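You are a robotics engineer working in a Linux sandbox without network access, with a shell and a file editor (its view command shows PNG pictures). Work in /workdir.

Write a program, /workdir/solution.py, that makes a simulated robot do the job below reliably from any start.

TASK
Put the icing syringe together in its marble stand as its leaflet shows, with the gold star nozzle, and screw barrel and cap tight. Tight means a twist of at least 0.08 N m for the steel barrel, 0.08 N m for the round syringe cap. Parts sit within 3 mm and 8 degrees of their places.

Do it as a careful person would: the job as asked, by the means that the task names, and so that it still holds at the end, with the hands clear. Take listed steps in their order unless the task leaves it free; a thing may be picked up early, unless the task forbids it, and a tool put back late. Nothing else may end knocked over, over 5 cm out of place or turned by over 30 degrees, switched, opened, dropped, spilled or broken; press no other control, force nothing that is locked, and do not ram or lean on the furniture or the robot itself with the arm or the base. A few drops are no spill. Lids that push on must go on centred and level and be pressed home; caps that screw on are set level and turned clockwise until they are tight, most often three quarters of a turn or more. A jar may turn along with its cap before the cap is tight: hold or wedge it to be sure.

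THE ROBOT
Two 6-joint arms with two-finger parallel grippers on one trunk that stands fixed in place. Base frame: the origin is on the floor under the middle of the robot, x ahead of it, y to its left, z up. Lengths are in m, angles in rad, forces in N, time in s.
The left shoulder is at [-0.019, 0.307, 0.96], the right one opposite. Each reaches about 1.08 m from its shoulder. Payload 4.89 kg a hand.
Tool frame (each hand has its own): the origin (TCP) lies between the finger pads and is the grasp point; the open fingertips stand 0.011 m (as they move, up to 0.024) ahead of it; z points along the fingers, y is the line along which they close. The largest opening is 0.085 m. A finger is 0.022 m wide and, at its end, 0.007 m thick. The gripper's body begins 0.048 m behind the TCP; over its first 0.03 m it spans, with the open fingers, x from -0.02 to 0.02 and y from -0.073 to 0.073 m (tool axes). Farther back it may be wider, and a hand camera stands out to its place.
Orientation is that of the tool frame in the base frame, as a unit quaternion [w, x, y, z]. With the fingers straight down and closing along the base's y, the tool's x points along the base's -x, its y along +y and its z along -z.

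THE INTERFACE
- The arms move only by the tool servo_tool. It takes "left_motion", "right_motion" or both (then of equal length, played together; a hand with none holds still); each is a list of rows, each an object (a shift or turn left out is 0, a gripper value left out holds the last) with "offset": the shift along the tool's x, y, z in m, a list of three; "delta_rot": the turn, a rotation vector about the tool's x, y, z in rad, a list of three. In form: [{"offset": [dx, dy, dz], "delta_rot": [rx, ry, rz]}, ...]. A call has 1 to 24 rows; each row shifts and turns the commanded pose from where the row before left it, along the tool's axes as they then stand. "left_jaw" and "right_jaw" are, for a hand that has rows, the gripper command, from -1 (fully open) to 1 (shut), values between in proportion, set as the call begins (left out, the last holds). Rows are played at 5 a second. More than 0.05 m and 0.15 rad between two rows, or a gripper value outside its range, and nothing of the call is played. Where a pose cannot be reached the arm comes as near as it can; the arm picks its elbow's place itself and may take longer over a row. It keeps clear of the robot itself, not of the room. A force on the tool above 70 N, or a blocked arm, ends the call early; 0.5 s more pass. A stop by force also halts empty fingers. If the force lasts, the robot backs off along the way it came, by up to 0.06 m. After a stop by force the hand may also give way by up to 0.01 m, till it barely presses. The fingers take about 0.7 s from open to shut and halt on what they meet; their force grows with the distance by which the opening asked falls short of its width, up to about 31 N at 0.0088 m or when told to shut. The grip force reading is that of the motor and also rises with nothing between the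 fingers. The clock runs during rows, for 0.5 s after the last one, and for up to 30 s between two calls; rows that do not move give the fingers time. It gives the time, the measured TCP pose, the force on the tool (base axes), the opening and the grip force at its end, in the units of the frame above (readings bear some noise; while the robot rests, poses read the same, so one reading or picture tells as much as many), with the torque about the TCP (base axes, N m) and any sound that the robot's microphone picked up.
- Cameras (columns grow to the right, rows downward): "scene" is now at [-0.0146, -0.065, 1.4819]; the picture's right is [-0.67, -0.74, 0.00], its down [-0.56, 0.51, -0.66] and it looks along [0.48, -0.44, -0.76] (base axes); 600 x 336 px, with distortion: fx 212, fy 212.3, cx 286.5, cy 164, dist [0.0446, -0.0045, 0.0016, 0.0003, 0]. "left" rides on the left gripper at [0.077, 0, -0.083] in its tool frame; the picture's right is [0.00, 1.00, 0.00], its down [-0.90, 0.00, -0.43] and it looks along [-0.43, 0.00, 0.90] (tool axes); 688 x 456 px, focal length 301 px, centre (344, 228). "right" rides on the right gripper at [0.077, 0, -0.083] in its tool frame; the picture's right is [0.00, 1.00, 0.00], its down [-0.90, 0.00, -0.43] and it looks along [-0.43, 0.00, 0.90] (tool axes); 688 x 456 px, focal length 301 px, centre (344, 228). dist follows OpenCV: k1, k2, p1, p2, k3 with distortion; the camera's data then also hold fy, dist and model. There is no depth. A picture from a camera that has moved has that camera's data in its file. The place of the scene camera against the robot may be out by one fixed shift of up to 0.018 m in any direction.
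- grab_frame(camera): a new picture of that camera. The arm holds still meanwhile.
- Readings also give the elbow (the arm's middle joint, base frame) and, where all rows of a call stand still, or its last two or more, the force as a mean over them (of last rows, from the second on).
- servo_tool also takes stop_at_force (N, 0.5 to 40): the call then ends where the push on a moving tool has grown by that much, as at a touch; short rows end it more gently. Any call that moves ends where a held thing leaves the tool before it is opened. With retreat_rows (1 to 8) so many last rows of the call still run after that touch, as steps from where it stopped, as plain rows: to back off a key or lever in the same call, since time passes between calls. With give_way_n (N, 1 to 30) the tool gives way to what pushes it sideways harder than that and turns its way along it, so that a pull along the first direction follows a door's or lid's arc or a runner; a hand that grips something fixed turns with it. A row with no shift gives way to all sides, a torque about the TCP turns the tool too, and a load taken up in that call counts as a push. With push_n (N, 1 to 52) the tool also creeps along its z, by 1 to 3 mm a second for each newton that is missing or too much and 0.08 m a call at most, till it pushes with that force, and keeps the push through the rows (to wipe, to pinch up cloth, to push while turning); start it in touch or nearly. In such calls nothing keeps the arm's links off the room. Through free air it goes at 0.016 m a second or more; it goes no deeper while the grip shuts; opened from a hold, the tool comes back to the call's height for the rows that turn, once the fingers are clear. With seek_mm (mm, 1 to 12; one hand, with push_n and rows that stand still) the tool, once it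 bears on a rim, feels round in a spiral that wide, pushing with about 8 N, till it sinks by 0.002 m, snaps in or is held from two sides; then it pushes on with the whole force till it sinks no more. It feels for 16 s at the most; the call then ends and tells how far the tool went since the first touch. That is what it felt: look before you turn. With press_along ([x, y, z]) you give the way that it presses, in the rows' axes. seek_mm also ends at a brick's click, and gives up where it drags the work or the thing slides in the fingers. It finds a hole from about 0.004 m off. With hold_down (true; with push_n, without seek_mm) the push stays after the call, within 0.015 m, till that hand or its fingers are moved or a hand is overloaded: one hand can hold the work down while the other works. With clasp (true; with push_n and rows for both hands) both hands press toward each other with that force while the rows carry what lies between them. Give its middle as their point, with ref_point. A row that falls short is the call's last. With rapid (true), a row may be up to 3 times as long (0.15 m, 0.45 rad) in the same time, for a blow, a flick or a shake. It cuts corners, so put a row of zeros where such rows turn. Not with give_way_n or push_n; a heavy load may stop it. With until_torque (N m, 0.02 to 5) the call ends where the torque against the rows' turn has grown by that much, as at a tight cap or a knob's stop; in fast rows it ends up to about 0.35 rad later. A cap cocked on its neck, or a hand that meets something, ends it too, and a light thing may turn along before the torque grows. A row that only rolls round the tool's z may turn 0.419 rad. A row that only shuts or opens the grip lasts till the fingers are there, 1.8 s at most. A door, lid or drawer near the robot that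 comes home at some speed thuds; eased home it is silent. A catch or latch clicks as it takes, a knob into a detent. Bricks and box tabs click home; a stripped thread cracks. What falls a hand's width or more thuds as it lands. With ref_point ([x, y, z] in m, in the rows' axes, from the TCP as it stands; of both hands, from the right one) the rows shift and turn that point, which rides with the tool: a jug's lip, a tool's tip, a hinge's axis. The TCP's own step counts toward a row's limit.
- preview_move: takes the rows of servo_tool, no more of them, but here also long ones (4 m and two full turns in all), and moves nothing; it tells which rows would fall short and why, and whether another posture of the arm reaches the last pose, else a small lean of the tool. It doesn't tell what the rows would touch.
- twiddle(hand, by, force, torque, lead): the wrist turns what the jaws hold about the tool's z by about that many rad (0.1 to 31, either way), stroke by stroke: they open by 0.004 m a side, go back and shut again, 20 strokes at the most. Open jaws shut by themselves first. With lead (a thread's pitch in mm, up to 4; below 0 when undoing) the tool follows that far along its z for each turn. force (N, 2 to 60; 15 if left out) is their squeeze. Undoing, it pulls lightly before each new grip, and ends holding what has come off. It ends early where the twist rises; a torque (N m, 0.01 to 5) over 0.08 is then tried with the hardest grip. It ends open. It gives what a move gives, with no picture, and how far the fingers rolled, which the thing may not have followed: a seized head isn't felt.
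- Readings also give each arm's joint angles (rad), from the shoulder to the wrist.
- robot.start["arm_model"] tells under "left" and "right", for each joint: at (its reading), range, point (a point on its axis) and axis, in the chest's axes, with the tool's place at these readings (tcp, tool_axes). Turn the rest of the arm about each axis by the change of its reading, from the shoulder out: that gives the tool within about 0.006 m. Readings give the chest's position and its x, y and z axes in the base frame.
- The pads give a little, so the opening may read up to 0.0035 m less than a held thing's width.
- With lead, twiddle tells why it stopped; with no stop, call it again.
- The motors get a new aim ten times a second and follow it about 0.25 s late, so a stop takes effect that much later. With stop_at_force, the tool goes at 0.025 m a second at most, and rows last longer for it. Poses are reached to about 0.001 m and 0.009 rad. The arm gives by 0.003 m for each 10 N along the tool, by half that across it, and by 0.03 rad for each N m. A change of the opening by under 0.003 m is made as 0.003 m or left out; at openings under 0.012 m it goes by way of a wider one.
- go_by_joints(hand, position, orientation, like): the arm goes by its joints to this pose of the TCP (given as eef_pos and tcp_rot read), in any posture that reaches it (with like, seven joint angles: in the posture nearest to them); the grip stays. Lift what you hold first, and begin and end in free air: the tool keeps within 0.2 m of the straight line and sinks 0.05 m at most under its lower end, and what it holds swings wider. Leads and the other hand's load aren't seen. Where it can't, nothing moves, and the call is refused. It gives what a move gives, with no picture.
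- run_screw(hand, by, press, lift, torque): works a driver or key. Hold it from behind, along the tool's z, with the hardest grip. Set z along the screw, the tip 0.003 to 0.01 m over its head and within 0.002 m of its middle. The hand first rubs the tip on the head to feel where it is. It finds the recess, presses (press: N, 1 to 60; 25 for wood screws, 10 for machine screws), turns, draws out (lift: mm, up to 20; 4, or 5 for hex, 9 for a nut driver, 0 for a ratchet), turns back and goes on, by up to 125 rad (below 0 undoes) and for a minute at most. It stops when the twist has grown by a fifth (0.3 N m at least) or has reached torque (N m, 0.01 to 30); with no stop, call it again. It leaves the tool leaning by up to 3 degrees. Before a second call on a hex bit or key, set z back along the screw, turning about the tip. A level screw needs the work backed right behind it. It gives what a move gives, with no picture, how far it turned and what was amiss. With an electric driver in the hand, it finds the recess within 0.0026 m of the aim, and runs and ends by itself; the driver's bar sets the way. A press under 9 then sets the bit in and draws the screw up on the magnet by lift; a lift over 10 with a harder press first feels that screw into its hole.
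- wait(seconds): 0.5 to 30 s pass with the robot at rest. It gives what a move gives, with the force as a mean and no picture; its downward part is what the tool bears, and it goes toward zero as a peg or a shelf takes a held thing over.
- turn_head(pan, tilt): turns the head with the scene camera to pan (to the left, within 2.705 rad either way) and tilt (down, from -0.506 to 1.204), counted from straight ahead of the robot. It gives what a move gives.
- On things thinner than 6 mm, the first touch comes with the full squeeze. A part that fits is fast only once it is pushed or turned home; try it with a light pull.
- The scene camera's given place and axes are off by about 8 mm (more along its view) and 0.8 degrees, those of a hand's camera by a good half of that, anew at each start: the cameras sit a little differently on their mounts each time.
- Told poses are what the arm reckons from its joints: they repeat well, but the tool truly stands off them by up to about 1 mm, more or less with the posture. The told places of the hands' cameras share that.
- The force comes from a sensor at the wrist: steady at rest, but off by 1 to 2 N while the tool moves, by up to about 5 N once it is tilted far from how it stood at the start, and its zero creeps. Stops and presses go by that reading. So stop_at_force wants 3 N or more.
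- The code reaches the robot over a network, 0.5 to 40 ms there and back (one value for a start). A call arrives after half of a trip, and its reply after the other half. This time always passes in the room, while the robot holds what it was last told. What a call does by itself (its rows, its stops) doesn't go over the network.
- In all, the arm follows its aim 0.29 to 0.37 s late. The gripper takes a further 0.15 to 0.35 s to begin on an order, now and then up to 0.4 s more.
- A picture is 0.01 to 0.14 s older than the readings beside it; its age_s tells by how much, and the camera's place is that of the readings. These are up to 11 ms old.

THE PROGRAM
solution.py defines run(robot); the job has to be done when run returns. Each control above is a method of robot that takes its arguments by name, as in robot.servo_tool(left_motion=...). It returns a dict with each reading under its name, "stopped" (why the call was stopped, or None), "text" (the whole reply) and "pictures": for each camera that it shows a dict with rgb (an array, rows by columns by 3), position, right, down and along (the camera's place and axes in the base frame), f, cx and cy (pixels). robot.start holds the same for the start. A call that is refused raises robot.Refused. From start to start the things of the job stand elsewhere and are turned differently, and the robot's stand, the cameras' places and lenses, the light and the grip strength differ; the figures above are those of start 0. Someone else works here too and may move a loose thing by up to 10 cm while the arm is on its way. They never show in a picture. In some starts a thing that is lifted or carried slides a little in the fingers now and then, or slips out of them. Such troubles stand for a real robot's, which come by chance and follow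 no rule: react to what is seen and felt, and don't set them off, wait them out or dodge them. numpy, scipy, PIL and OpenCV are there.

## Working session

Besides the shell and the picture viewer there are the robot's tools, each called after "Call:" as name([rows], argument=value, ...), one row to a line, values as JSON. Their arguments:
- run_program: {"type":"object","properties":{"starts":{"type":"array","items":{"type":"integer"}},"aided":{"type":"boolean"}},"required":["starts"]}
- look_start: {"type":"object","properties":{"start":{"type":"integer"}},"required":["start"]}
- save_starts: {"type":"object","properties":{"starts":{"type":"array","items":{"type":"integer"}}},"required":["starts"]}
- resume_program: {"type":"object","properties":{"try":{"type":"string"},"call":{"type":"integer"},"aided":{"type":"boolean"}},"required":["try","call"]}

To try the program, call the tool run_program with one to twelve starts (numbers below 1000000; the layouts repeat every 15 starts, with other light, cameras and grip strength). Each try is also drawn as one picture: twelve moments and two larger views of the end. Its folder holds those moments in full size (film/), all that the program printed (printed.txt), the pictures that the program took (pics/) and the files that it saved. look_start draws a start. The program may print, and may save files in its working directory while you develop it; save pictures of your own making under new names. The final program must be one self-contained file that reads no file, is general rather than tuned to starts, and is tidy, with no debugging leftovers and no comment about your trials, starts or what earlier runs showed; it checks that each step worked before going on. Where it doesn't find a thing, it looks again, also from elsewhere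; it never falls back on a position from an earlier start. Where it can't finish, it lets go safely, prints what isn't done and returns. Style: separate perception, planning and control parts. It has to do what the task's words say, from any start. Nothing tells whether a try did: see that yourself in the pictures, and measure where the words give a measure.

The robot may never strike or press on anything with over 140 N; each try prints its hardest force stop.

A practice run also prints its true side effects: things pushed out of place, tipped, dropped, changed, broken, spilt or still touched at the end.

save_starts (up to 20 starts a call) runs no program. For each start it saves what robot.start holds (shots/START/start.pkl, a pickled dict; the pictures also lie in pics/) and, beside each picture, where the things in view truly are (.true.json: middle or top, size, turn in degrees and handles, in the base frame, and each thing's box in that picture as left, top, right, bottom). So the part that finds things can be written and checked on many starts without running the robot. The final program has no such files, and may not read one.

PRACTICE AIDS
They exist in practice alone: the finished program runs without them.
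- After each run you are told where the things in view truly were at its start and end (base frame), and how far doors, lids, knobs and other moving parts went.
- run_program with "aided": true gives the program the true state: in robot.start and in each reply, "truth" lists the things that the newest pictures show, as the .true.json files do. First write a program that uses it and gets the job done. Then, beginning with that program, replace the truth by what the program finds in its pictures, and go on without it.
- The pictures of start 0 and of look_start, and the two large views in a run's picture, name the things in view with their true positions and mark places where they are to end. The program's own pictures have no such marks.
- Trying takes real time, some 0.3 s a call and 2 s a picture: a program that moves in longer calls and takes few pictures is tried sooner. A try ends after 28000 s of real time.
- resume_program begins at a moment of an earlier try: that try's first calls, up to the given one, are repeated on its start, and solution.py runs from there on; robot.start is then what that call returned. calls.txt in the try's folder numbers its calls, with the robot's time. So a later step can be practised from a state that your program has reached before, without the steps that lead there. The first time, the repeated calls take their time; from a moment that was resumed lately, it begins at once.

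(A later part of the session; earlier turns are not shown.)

View /workdir/pics/ov_a.jpg

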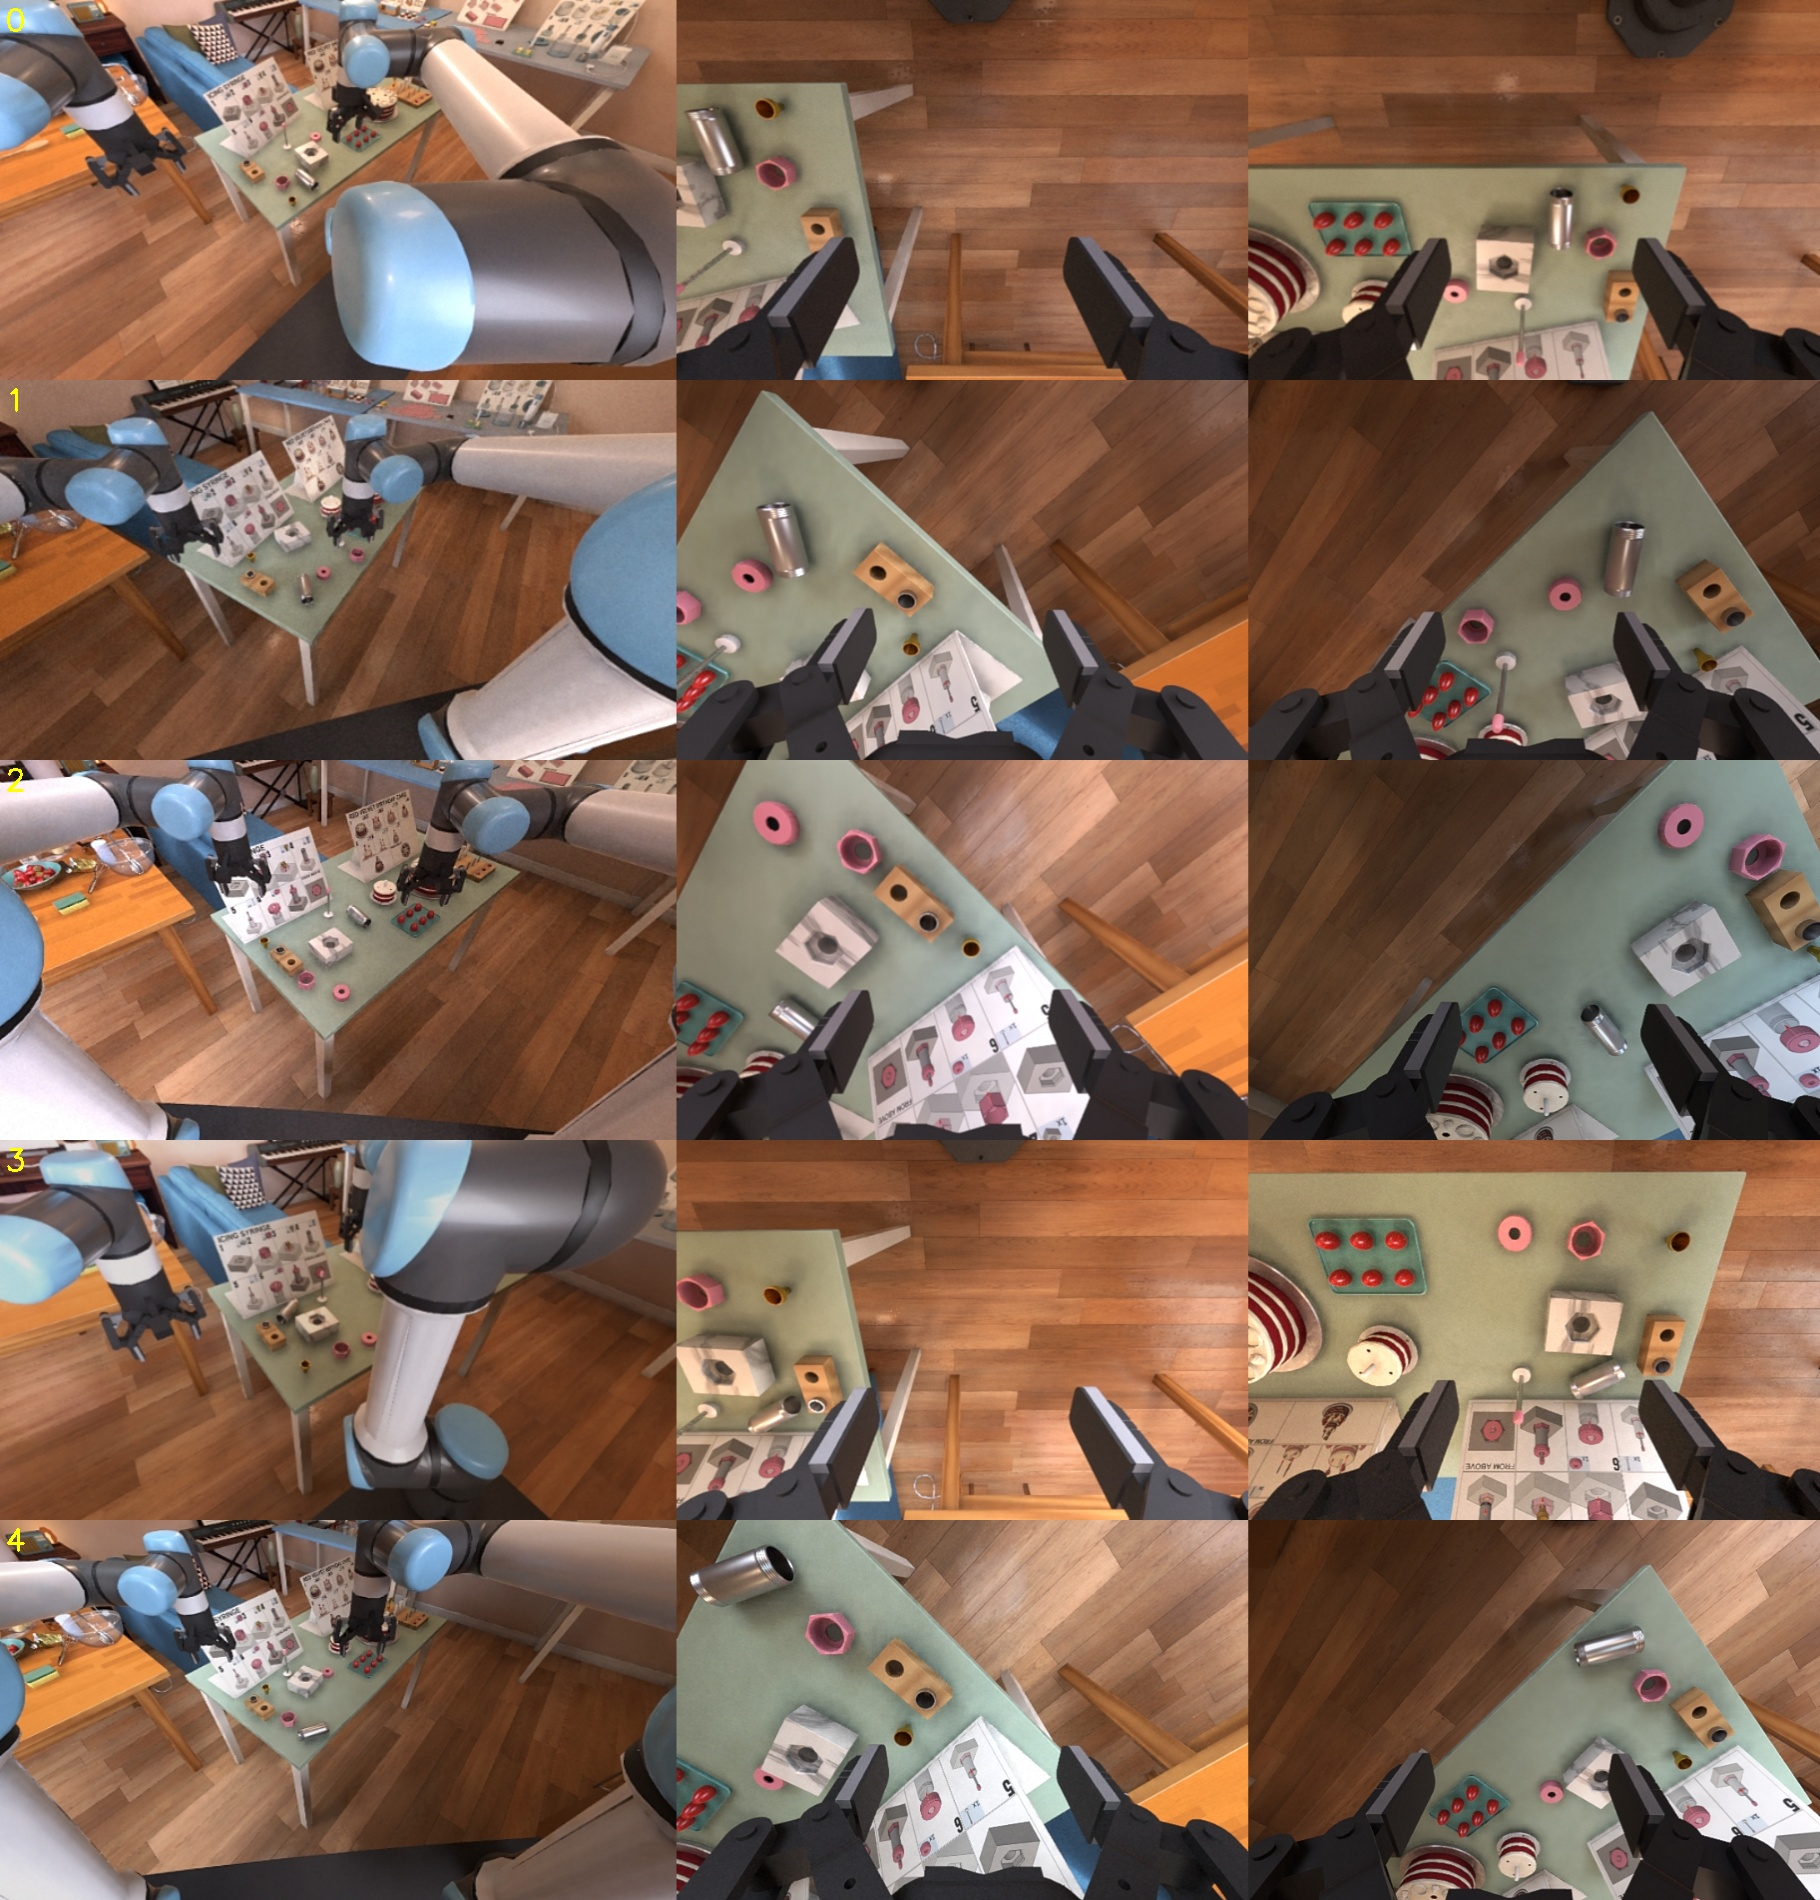

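View /workdir/pics/ov_b.jpg

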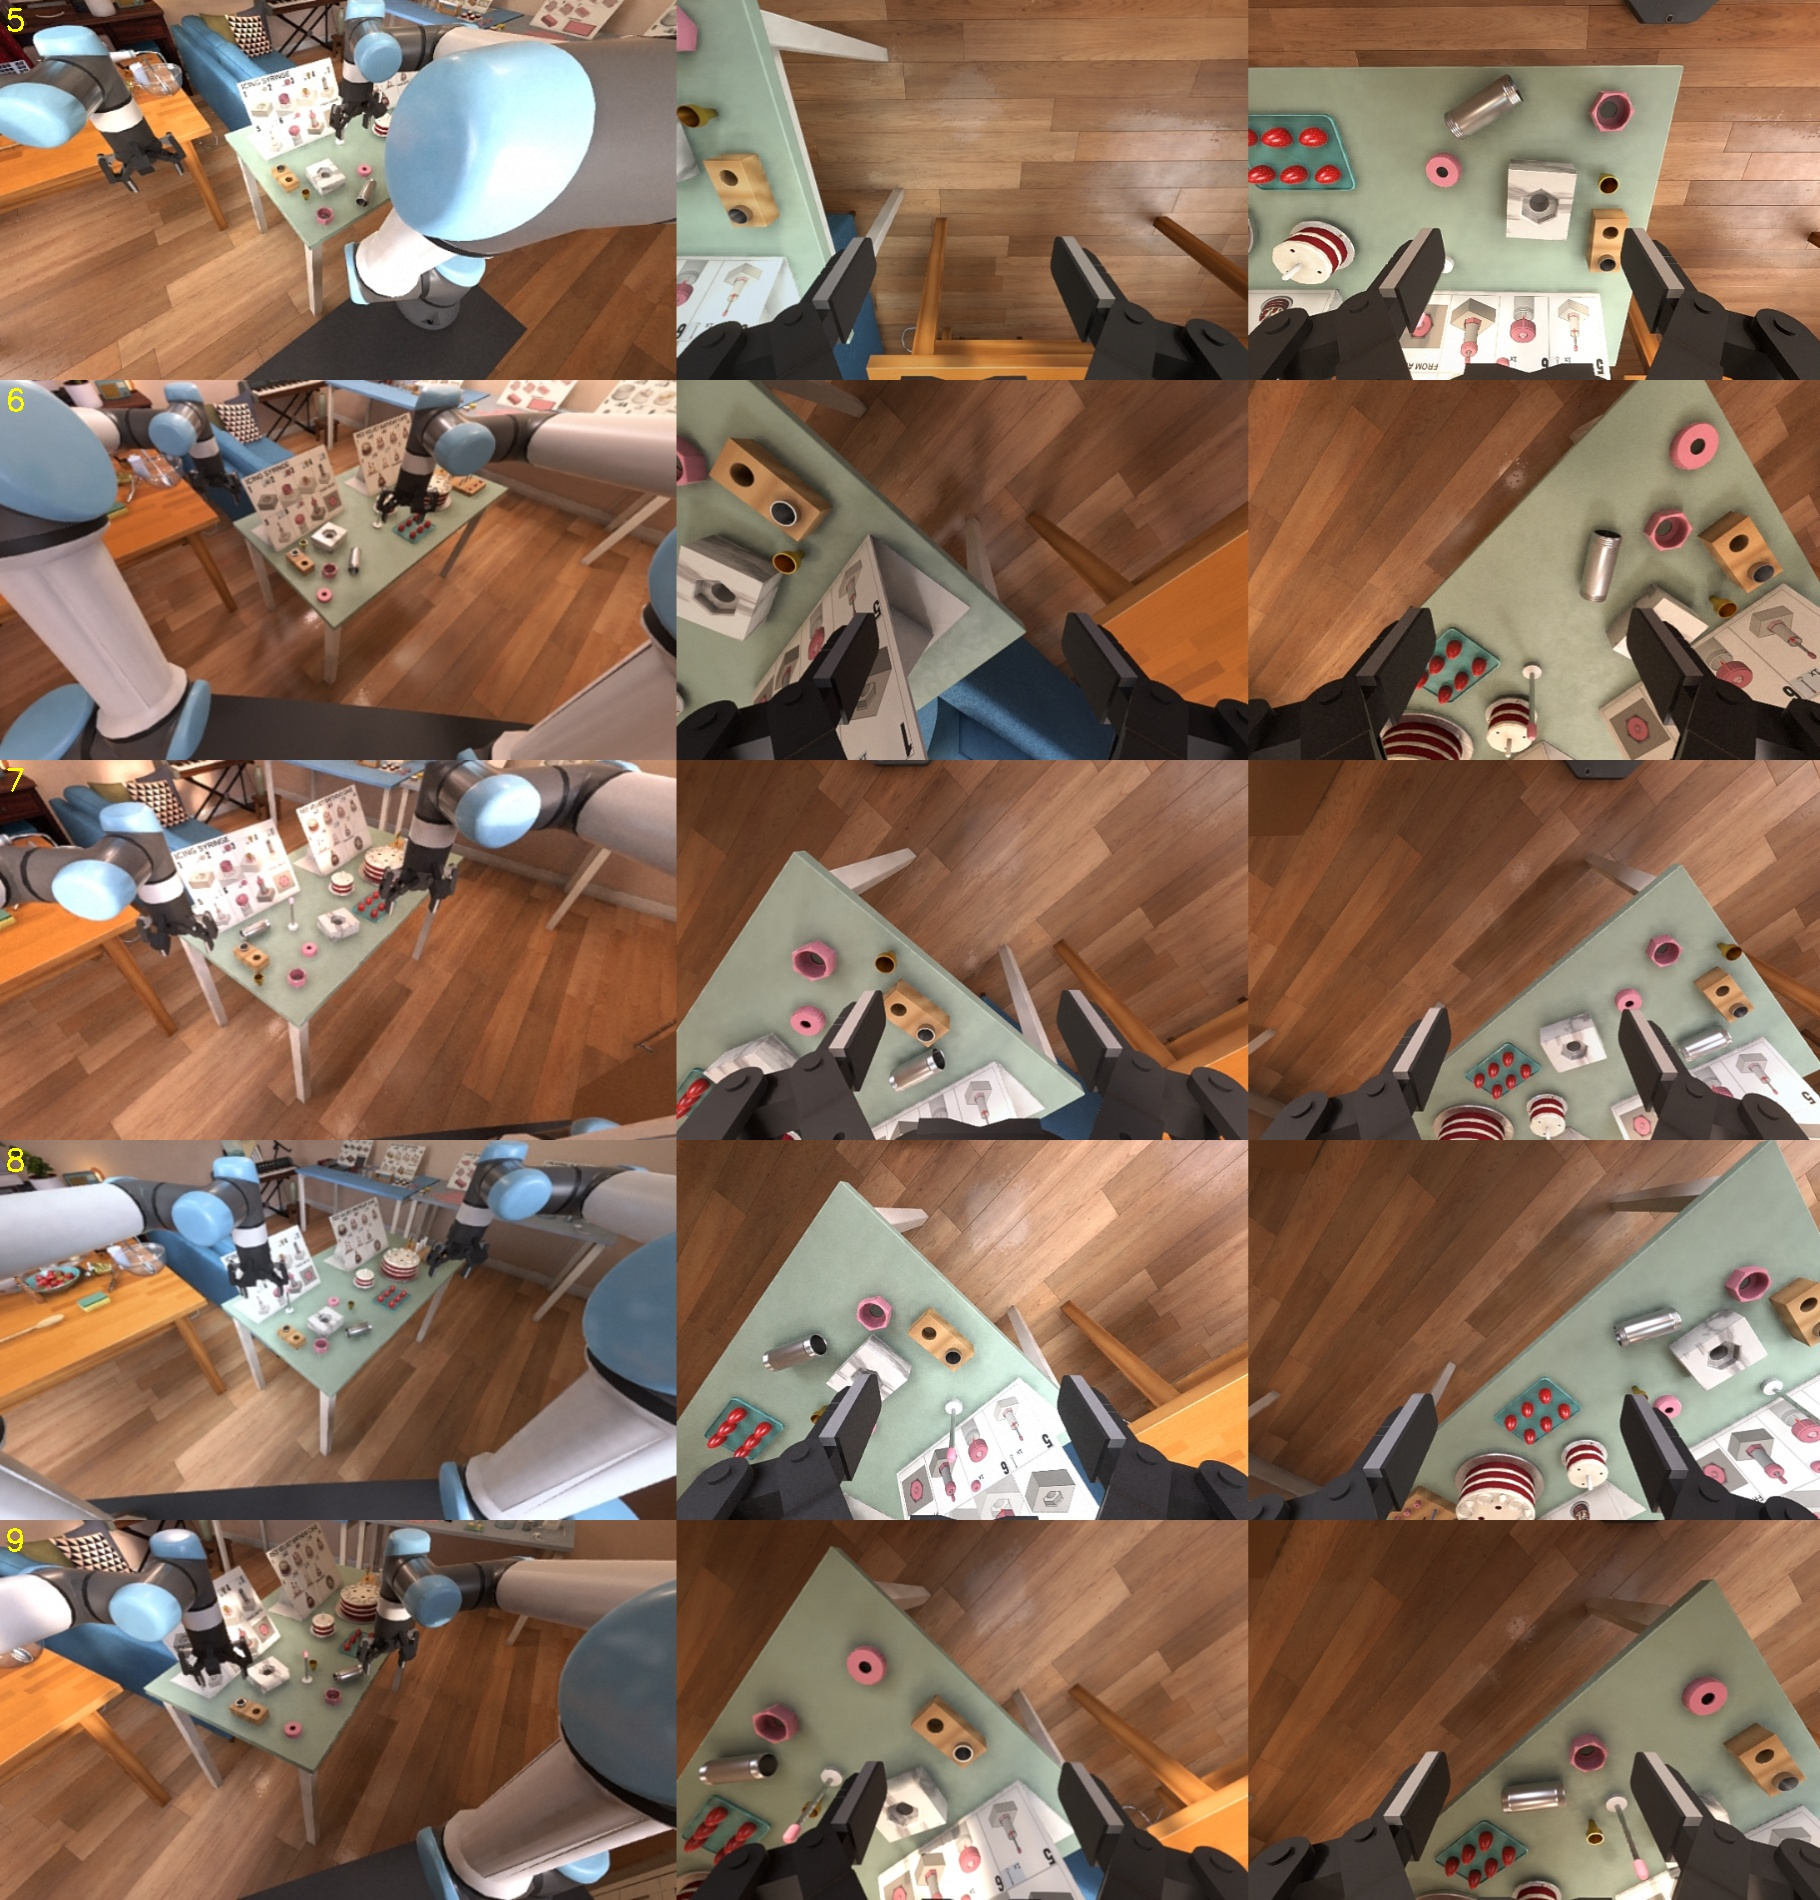

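View /workdir/pics/ov_c.jpg

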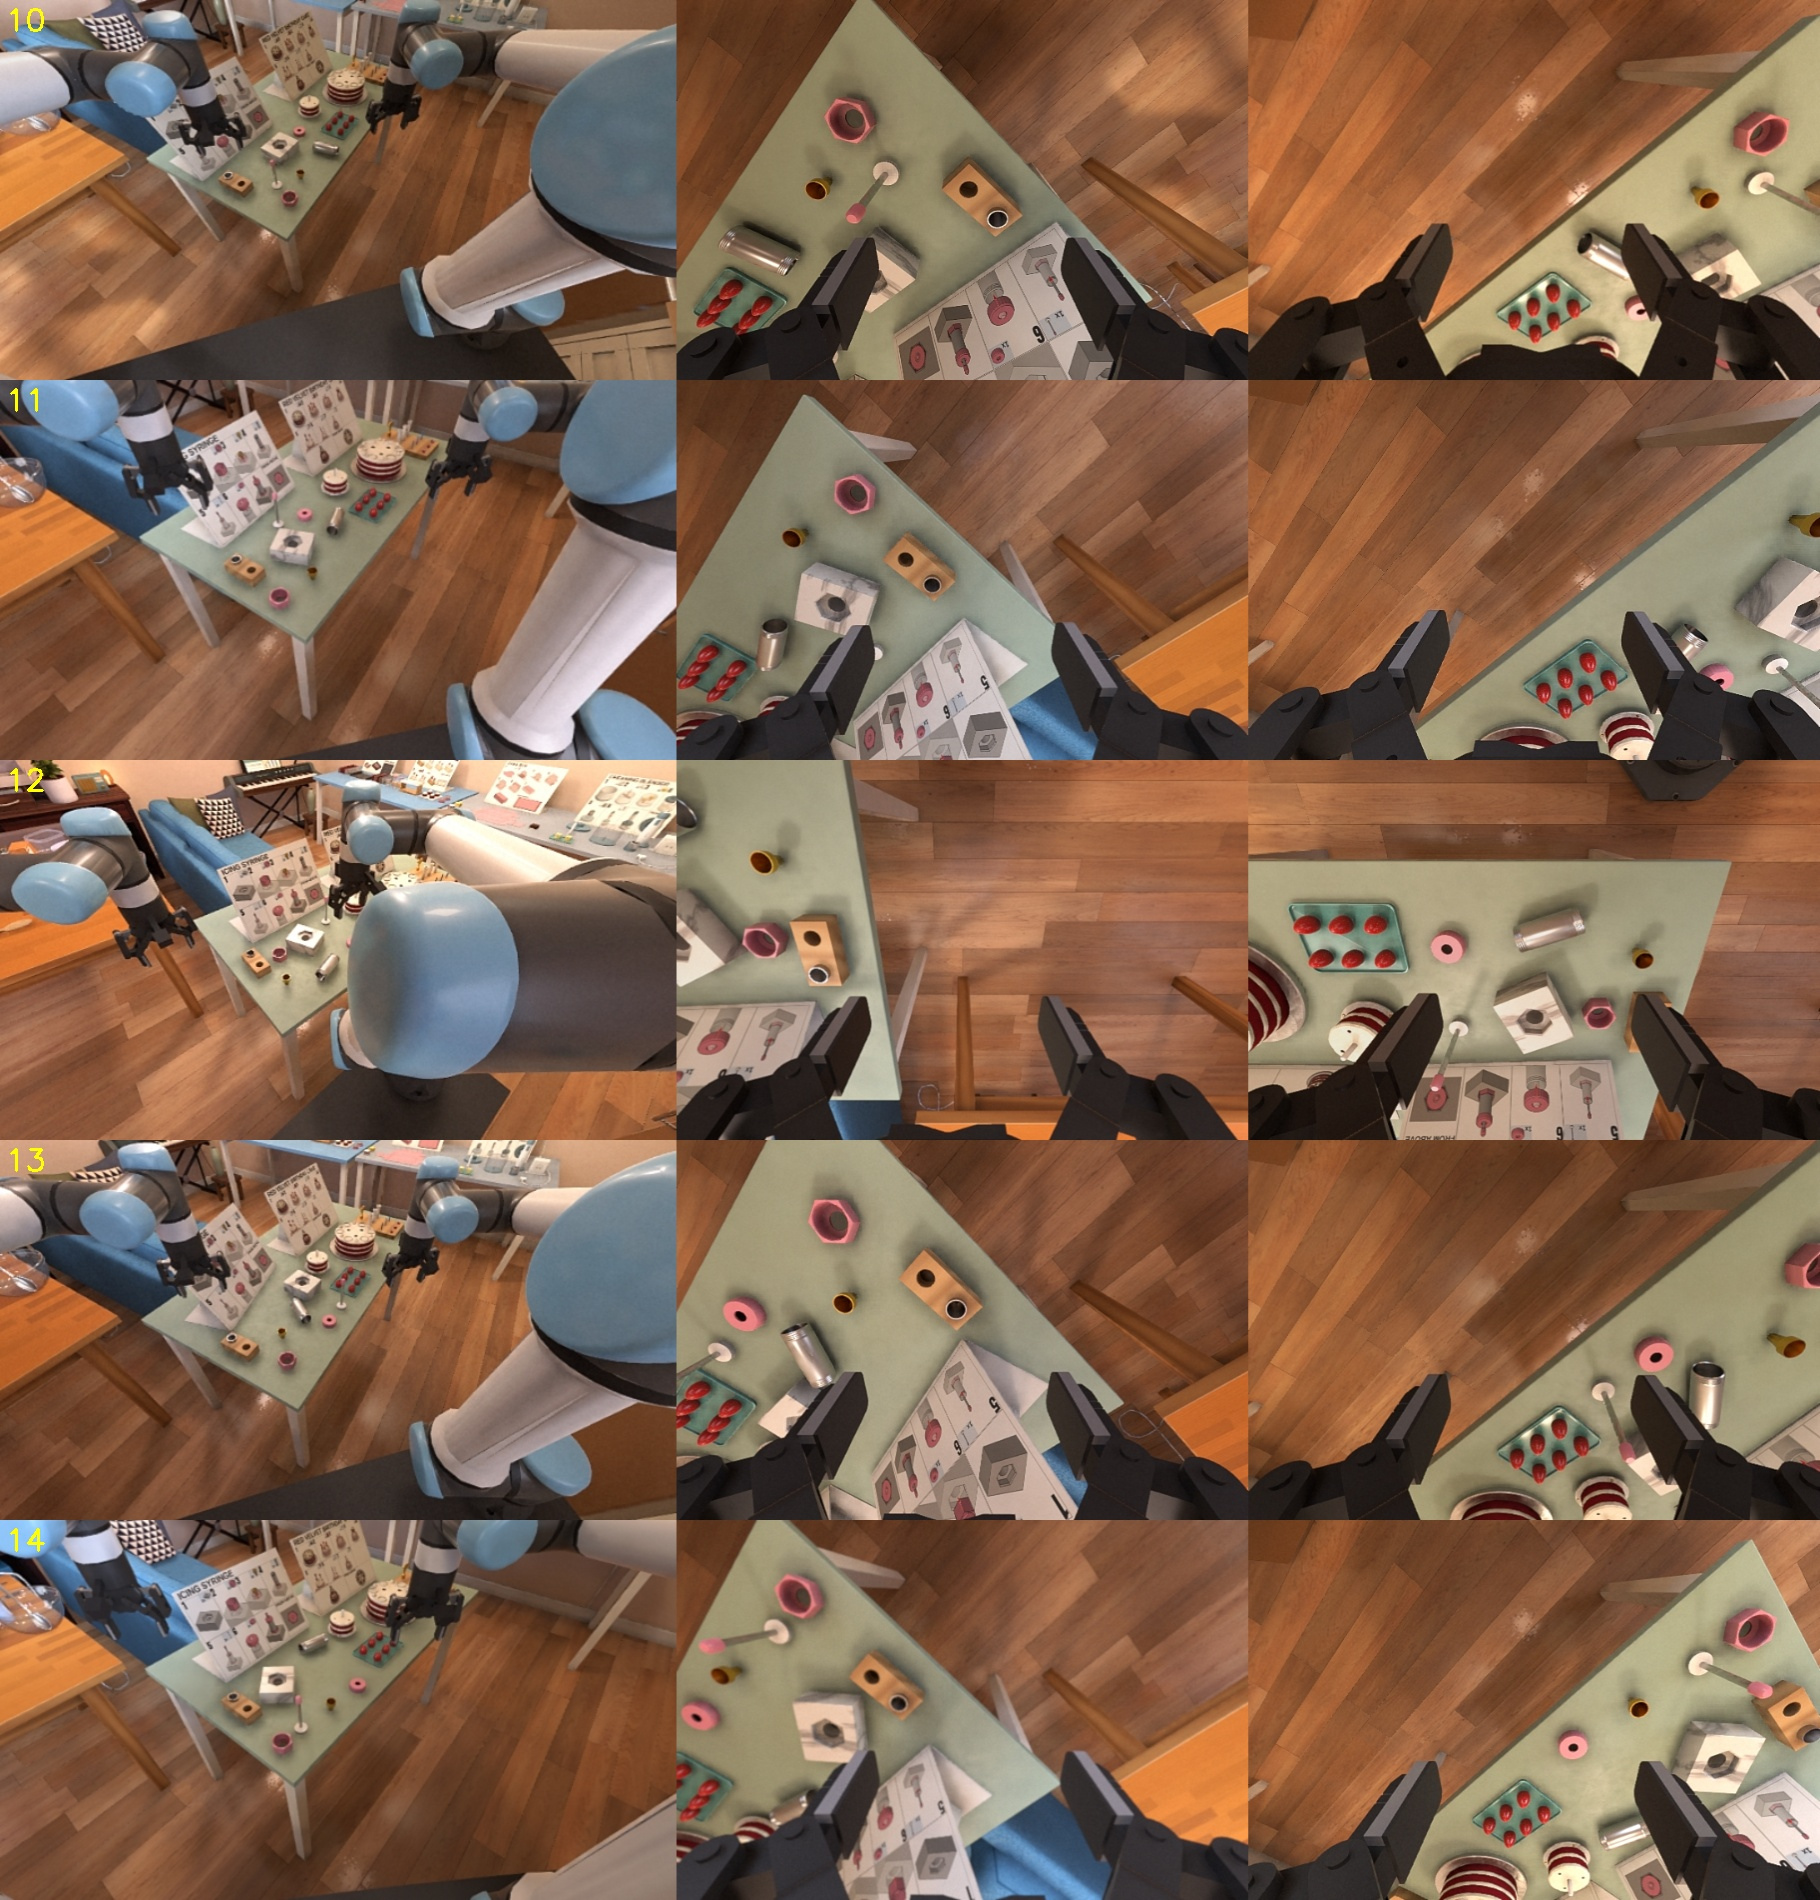

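```bash
mkdir -p /workdir/dev; cd /workdir; cat > dev/base.py <<'EOF'
import numpy as np, cv2, pickle, time
from scipy.spatial.transform import Rotation as Rot

def quat_to_mat(q): return Rot.from_quat([q[1],q[2],q[3],q[0]]).as_matrix()
def mat_to_quat(R):
    x,y,z,w=Rot.from_matrix(R).as_quat(); return [w,x,y,z]
def unit(v):
    v=np.asarray(v,float); return v/np.linalg.norm(v)
CAM_P=np.array([0.077,0,-0.083])
CAM_R=np.array([[0,1,0],[-0.902,0,-0.432],[-0.432,0,0.902]]).T  # columns right, down, along
def down(yaw):
    # tool -x points along heading yaw
    c,s=np.cos(yaw),np.sin(yaw)
    return np.array([[-c,-s,0],[-s,c,0],[0,0,-1]]).T
def cam_pose(eye,target,up):
    a=unit(np.subtract(target,eye)); d=-np.asarray(up,float); d=unit(d-a*(d@a)); r=np.cross(d,a)
    R=np.array([r,d,a]).T@CAM_R.T
    u,_,vt=np.linalg.svd(R); R=u@vt
    return np.asarray(eye)-R@CAM_P,R
class Arm:
    def __init__(s,robot,side):
        s.r=robot; s.side=side; s.last=robot.start
    def pose(s):
        return np.array(s.last[s.side+'_eef_pos']),quat_to_mat(s.last[s.side+'_tcp_rot'])
    def rows(s,p1,R1,step=0.04,rstep=0.13,start=None):
        p0,R0=start or s.pose()
        rv=Rot.from_matrix(R0.T@R1).as_rotvec()
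        n=int(max(1,np.ceil(np.linalg.norm(p1-p0)/step),np.ceil(np.linalg.norm(rv)/rstep)))
        out=[]
        for i in range(n):
            Ri=R0@Rot.from_rotvec(rv*i/n).as_matrix()
            out.append({'offset':(Ri.T@(p1-p0)/n).tolist(),'delta_rot':(rv/n).tolist()})
        return out
    def servo(s,rows,jaw=None,**kw):
        a={s.side+'_motion':rows}
        if jaw is not None: a[s.side+'_jaw']=jaw
        s.last=s.r.servo_tool(**a,**kw); return s.last
    def move(s,p1,R1,jaw=None,step=0.04,rstep=0.13,**kw):
        p1=np.asarray(p1,float)
        rows=s.rows(p1,R1,step,rstep)
        for i in range(0,len(rows),24):
            r=s.servo(rows[i:i+24],jaw,**kw)
            if r['stopped']: print('STOP',r['stopped']); break
        p,R=s.pose()
        print('move',np.round(p1,4),'err',np.round((p-p1)*1000,1),np.round(Rot.from_matrix(R1.T@R).as_rotvec(),3),'t',s.last['time'])
        return r
    def grab(s):
        r=s.r.grab_frame(camera=s.side); return r
EOF
cat dev/base.py > solution.py; cat >> solution.py <<'EOF'
def run(robot):
    a=Arm(robot,'right')
    def look(eye,tgt,up):
        p,R=cam_pose(eye,tgt,up); r=a.move(p,R); print(r['text'] if a.last['time']<8 else '', list(r['pictures'])); 
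        g=a.grab(); 
        return g
    g=look([0.5,-0.53,1.12],[0.95,-0.53,0.80],[-1,0,-1])
    print(g['text'], g.keys())
    look([0.62,-0.53,1.02],[0.95,-0.53,0.92],[-1,0,-1])
    look([0.68,-0.43,1.02],[0.95,-0.43,0.95],[-1,0,-1])
    look([0.68,-0.63,1.02],[0.95,-0.63,0.95],[-1,0,-1])
    p,R=a.pose(); a.move([0.55,-0.5,1.0],down(0))
    for t,z in (([0.597,-0.551],0.85),([0.568,-0.368],0.82),([0.455,-0.335],0.82),([0.509,-0.447],0.83),([0.699,-0.665],0.81)):
        a.move([t[0],t[1],0.95],down(0))
        a.move([t[0],t[1],z],down(0)); a.grab()
        a.move([t[0],t[1],0.95],down(0))
EOF
```

```text
(no output)
```

Call:
run_program(starts=[0], aided=true)

```text
start 0: the program ran to its end; ended at 31 s after 29 calls; force stops 0; side effects: none; picture: runs/003_start0/film.png
truly, at the start (base frame, m): marble syringe stand middle [0.597, -0.551, 0.765], turned -5.0 degrees; six-sided collar middle [0.568, -0.368, 0.754], turned 111.0 degrees; star nozzle middle [0.455, -0.335, 0.759], turned 81.0 degrees; plunger middle [0.737, -0.519, 0.809], turned -121.0 degrees; steel barrel middle [0.509, -0.447, 0.762], turned -180.0 degrees; round syringe cap middle [0.699, -0.665, 0.749], turned -60.0 degrees
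truly, at the end (base frame, m): marble syringe stand middle [0.597, -0.551, 0.765], turned -5.0 degrees; six-sided collar middle [0.568, -0.368, 0.754], turned 111.0 degrees; star nozzle middle [0.455, -0.335, 0.759], turned 81.0 degrees; plunger middle [0.737, -0.519, 0.809], turned -121.0 degrees; steel barrel middle [0.509, -0.447, 0.762], turned -180.0 degrees; round syringe cap middle [0.699, -0.665, 0.749], turned -60.0 degrees; small red velvet cake middle [0.72, -0.835, 0.787], turned -90.0 degrees; hulled strawberry middle [0.575, -0.771, 0.761], turned 120.0 degrees; hulled strawberry middle [0.575, -0.825, 0.761], turned -170.0 degrees; strawberry plate middle [0.545, -0.825, 0.744], turned -90.0 degrees; icing syringe leaflet middle [0.948, -0.524, 0.873], turned -75.0 degrees; hulled strawberry middle [0.575, -0.879, 0.761], turned -100.0 degrees; hulled strawberry middle [0.515, -0.879, 0.761], turned 50.0 degrees; plain nozzle middle [0.735, -0.31, 0.767], turned -90.0 degrees; nozzle block middle [0.705, -0.31, 0.758], turned -90.0 degrees; large red velvet cake middle [0.65, -1.07, 0.79], turned -90.0 degrees
t_finger_gap: 0.0851
right_grasp_force: 0.0
right_joint angles: [-0.265, 0.389, 0.0, 1.862, 3.103, 1.368, -0.171]
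right_elbow: [0.217, -0.4551, 1.353]
right joints allow a turn about the tool's z of: [3.142, -2.793]
chest position: [0.0, -0.0001, 0.96]
chest axes: [[1.0, 0.0001, -0.0001], [-0.0001, 1.0, 0.0], [0.0001, 0.0, 1.0]]
head pan, tilt: [-0.738, 0.857] []
move [ 0.7931 -0.63    1.0254] err [-0.2  0.1  0.5] [-0.001 -0.005 -0.002] t 6.7
time: 6.7
left_eef_pos: [0.4726, -0.0328, 1.1064]
left_tcp_rot: [0.0, 0.0, 1.0, 0.0]
left_wrist_force: [-0.1, 0.0, 0.2]
left_moment: [0.0, -0.04, 0.0]
left_finger_gap: 0.0851
left_grasp_force: 0.1
left_joint angles: [0.611, 0.253, 0.0, 1.377, 1.63, 1.571, 0.613]
left_elbow: [0.143, 0.3531, 1.3721]
right_eef_pos: [0.7929, -0.6299, 1.0259]
right_tcp_rot: [0.424, -0.001, 0.906, 0.0]
right_wrist_force: [4.4, -3.2, -0.7]
right_moment: [0.3, 0.3, 0.3]
right_finger_gap: 0.0851
right_grasp_force: 0.0
right_joint angles: [-0.597, 0.449, 0.0, 1.759, 2.99, 1.124, -0.412]
right_elbow: [0.216, -0.5179, 1.3429]
right joints allow a turn about the tool's z of: [3.316, -2.618]
chest position: [-0.0001, -0.0002, 0.96]
chest axes: [[1.0, -0.0001, 0.0], [0.0001, 1.0, 0.0], [0.0, 0.0, 1.0]]
head pan, tilt: [-0.738, 0.857] []
move [ 0.55 -0.5   1.  ] err [ 0.1 -0.3 -0.1] [ 0.002 -0.002  0.002] t 8.7
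move [ 0.597 -0.551  0.95 ] err [ 0.2  0.6 -0.7] [-0.002  0.004  0.002] t 10.0
move [ 0.597 -0.551  0.85 ] err [-0.6  0.1  0. ] [ 0.     0.002 -0.006] t 11.5
move [ 0.597 -0.551  0.95 ] err [-0.2 -0.1  0. ] [0.002 0.    0.002] t 12.8
move [ 0.568 -0.368  0.95 ] err [0.9 0.5 0.6] [0.004 0.    0.004] t 14.4
move [ 0.568 -0.368  0.82 ] err [ 0.7  0.4 -0.4] [-0.006  0.    -0.008] t 15.8
move [ 0.568 -0.368  0.95 ] err [-0.6 -0.2 -0.4] [ 0.    -0.006  0.002] t 17.3
move [ 0.455 -0.335  0.95 ] err [-1.   0.4  0.4] [0.002 0.002 0.002] t 18.6
move [ 0.455 -0.335  0.82 ] err [0.5 0.4 0.8] [0.    0.002 0.   ] t 20.0
move [ 0.455 -0.335  0.95 ] err [-0.8 -0.9 -0.4] [ 0.    -0.002  0.002] t 21.5
move [ 0.509 -0.447  0.95 ] err [ 1.1 -0.2 -0.1] [-0.002  0.     0.   ] t 22.9
move [ 0.509 -0.447  0.83 ] err [-0.9  0.6  0.1] [0.    0.002 0.002] t 24.1
move [ 0.509 -0.447  0.95 ] err [-0.2 -0.1 -0.1] [ 0.    -0.002 -0.006] t 25.7
move [ 0.699 -0.665  0.95 ] err [ 0.4 -0.7  0.2] [-0.002  0.004  0.002] t 27.9
move [ 0.699 -0.665  0.81 ] err [0.4 0.  0. ] [ 0.004 -0.002  0.002] t 29.4
move [ 0.699 -0.665  0.95 ] err [-0.3  0.1 -0.9] [ 0.004 -0.002  0.002] t 30.9
```

```bash
cd /workdir/runs/003_start0; ls -R . | head -70; head -80 printed.txt; cat calls.txt | cut -c1-200 | head -20
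```

```text
.:
calls.txt
film
film.png
pics
printed.txt
solution.py

./film:
00_0s.png
01_7s.png
02_7s.png
03_13s.png
04_13s.png
05_19s.png
06_19s.png
07_24s.png
08_24s.png
09_29s.png
10_29s.png
11_31s.png

./pics:
000_left.json
000_left.png
000_right.json
000_right.png
000_scene.json
000_scene.png
002_right.json
002_right.png
004_right.json
004_right.png
006_right.json
006_right.png
009_right.json
009_right.png
013_right.json
013_right.png
018_right.json
018_right.png
023_right.json
023_right.png
028_right.json
028_right.png
033_right.json
033_right.png
move [ 0.6076 -0.53    1.0847] err [-0.3  0.7 -0. ] [0.    0.002 0.   ] t 2.1
time: 2.1
left_eef_pos: [0.4726, -0.0322, 1.1065]
left_tcp_rot: [0.001, -0.001, 1.0, 0.0]
left_wrist_force: [-0.2, 0.5, 0.1]
left_moment: [-0.07, -0.03, 0.0]
left_finger_gap: 0.0851
left_grasp_force: 0.0
left_joint angles: [0.611, 0.253, 0.0, 1.377, 1.63, 1.571, 0.611]
left_elbow: [0.143, 0.3531, 1.3718]
right_eef_pos: [0.6073, -0.5293, 1.0847]
right_tcp_rot: [0.249, 0.0, 0.968, 0.0]
right_wrist_force: [1.6, -2.2, -0.4]
right_moment: [0.28, 0.15, 0.14]
right_finger_gap: 0.0851
right_grasp_force: 0.1
right_joint angles: [-0.555, -0.087, 0.0, 1.995, 2.346, 1.312, -0.497]
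right_elbow: [0.0321, -0.3941, 1.383]
right joints allow a turn about the tool's z of: [3.491, -2.443]
chest position: [-0.0002, 0.0, 0.96]
chest axes: [[1.0, 0.0001, 0.0001], [-0.0001, 1.0, -0.0001], [-0.0001, 0.0001, 1.0]]
head pan, tilt: [-0.738, 0.857] []
taken dict_keys(['stopped', 'text', 'taken', 'truth', 'pictures'])
move [ 0.7332 -0.53    1.0208] err [ 0.1 -0.2  0.2] [ 0.002  0.003 -0.001] t 3.5
time: 3.5
left_eef_pos: [0.4727, -0.0322, 1.1065]
left_tcp_rot: [0.001, -0.001, 1.0, 0.0]
left_wrist_force: [0.6, -0.6, -0.3]
left_moment: [0.09, 0.08, -0.02]
left_finger_gap: 0.0851
left_grasp_force: 0.0
left_joint angles: [0.611, 0.251, 0.0, 1.377, 1.63, 1.571, 0.611]
left_elbow: [0.143, 0.3531, 1.3718]
right_eef_pos: [0.7333, -0.5302, 1.021]
right_tcp_rot: [0.402, 0.0, 0.916, -0.001]
right_wrist_force: [3.5, -3.0, 0.3]
right_moment: [0.3, 0.32, 0.28]
right_finger_gap: 0.0851
right_grasp_force: 0.0
right_joint angles: [-0.487, 0.281, 0.0, 1.991, 3.039, 1.222, -0.342]
right_elbow: [0.1668, -0.4689, 1.3678]
right joints allow a turn about the tool's z of: [3.316, -2.618]
chest position: [-0.0001, 0.0, 0.96]
chest axes: [[1.0, 0.0001, 0.0], [-0.0001, 1.0, -0.0001], [0.0, 0.0001, 1.0]]
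head pan, tilt: [-0.738, 0.857] []
move [ 0.7931 -0.43    1.0254] err [ 0.4 -0.3  1.1] [-0.001 -0.     0.003] t 4.8
time: 4.8
left_eef_pos: [0.4728, -0.0319, 1.1064]
left_tcp_rot: [0.001, -0.001, 1.0, 0.0]
left_wrist_force: [0.5, -0.2, 0.5]
left_moment: [0.03, 0.06, 0.0]
left_finger_gap: 0.0851
left_grasp_force: 0.0
left_joint angles: [0.611, 0.251, 0.0, 1.377, 1.63, 1.571, 0.611]
left_elbow: [0.143, 0.354, 1.372]
right_eef_pos: [0.7935, -0.4303, 1.0265]
right_tcp_rot: [0.422, 0.001, 0.907, 0.001]
right_wrist_force: [3.9, -3.3, -0.8]
right_moment: [0.3, 0.22, 0.33]
right_finger_gap: 0.0851
right_grasp_force: 0.0
right_joint angles: [-0.265, 0.389, 0.0, 1.862, 3.103, 1.368, -0.171]
right_elbow: [0.217, -0.4551, 1.353]
right joints allow a turn about the tool's z of: [3.142, -2.793]
chest position: [0.0, -0.0001, 0.96]
chest axes: [[1.0, 0.0001, -0.0001], [-0.0001, 1.0, 0.0], [0.0001, 0.0, 1.0]]
head pan, tilt: [-0.738, 0.857] []
move [ 0.7931 -0.63    1.0254] err [-0.2  0.1  0.5] [-0.001 -0.005 -0.002] t 6.7
time: 6.7
left_eef_pos: [0.4726, -0.0328, 1.1064]
left_tcp_rot: [0.0, 0.0, 1.0, 0.0]
left_wrist_force: [-0.1, 0.0, 0.2]
left_moment: [0.0, -0.04, 0.0]
left_finger_gap: 0.0851
left_grasp_force: 0.1
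left_joint angles: [0.611, 0.253, 0.0, 1.377, 1.63, 1.571, 0.613]
left_elbow: [0.143, 0.3531, 1.3721]
right_eef_pos: [0.7929, -0.6299, 1.0259]
right_tcp_rot: [0.424, -0.001, 0.906, 0.0]
right_wrist_force: [4.4, -3.2, -0.7]
1 2.1 s servo_tool
2 2.1 s grab_frame
3 3.5 s servo_tool
4 3.6 s grab_frame
5 4.8 s servo_tool
6 4.9 s grab_frame
7 6.7 s servo_tool
8 6.7 s grab_frame
9 8.7 s servo_tool
10 10.0 s servo_tool
11 11.5 s servo_tool
12 11.5 s grab_frame
13 12.8 s servo_tool
14 14.4 s servo_tool
15 15.8 s servo_tool
16 15.9 s grab_frame
17 17.3 s servo_tool
18 18.6 s servo_tool
19 20.0 s servo_tool
20 20.0 s grab_frame
```

```bash
cd /workdir; cat > dev/mont.py <<'EOF'
import sys,cv2,numpy as np
# mont.py out cols scale files...
out,cols,sc=sys.argv[1],int(sys.argv[2]),float(sys.argv[3])
ims=[]
for f in sys.argv[4:]:
    i=cv2.imread(f); i=cv2.resize(i,(int(688*sc),int(456*sc)),interpolation=cv2.INTER_CUBIC if sc>1 else cv2.INTER_AREA)
    cv2.putText(i,'/'.join(f.split('/')[-3::2])[:-4],(4,14),0,0.45,(0,255,255),1); ims.append(i)
while len(ims)%cols: ims.append(np.zeros_like(ims[0]))
cv2.imwrite(out,np.vstack([np.hstack(ims[i:i+cols]) for i in range(0,len(ims),cols)]))
EOF
python3 -c "
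import cv2,numpy as np
ims=[cv2.resize(cv2.imread(f'runs/003_start0/pics/{n}_right.png')[::-1,::-1],None,fx=1.4,fy=1.4,interpolation=cv2.INTER_CUBIC) for n in ('002','004','006','009')]
cv2.imwrite('pics/m.jpg',np.vstack([np.hstack(ims[:2]),np.hstack(ims[2:])]))"
python3 dev/mont.py pics/m2.jpg 2 1.3 runs/003_start0/pics/0{13,18,23,28,33}_right.png
```

```text
(no output)
```

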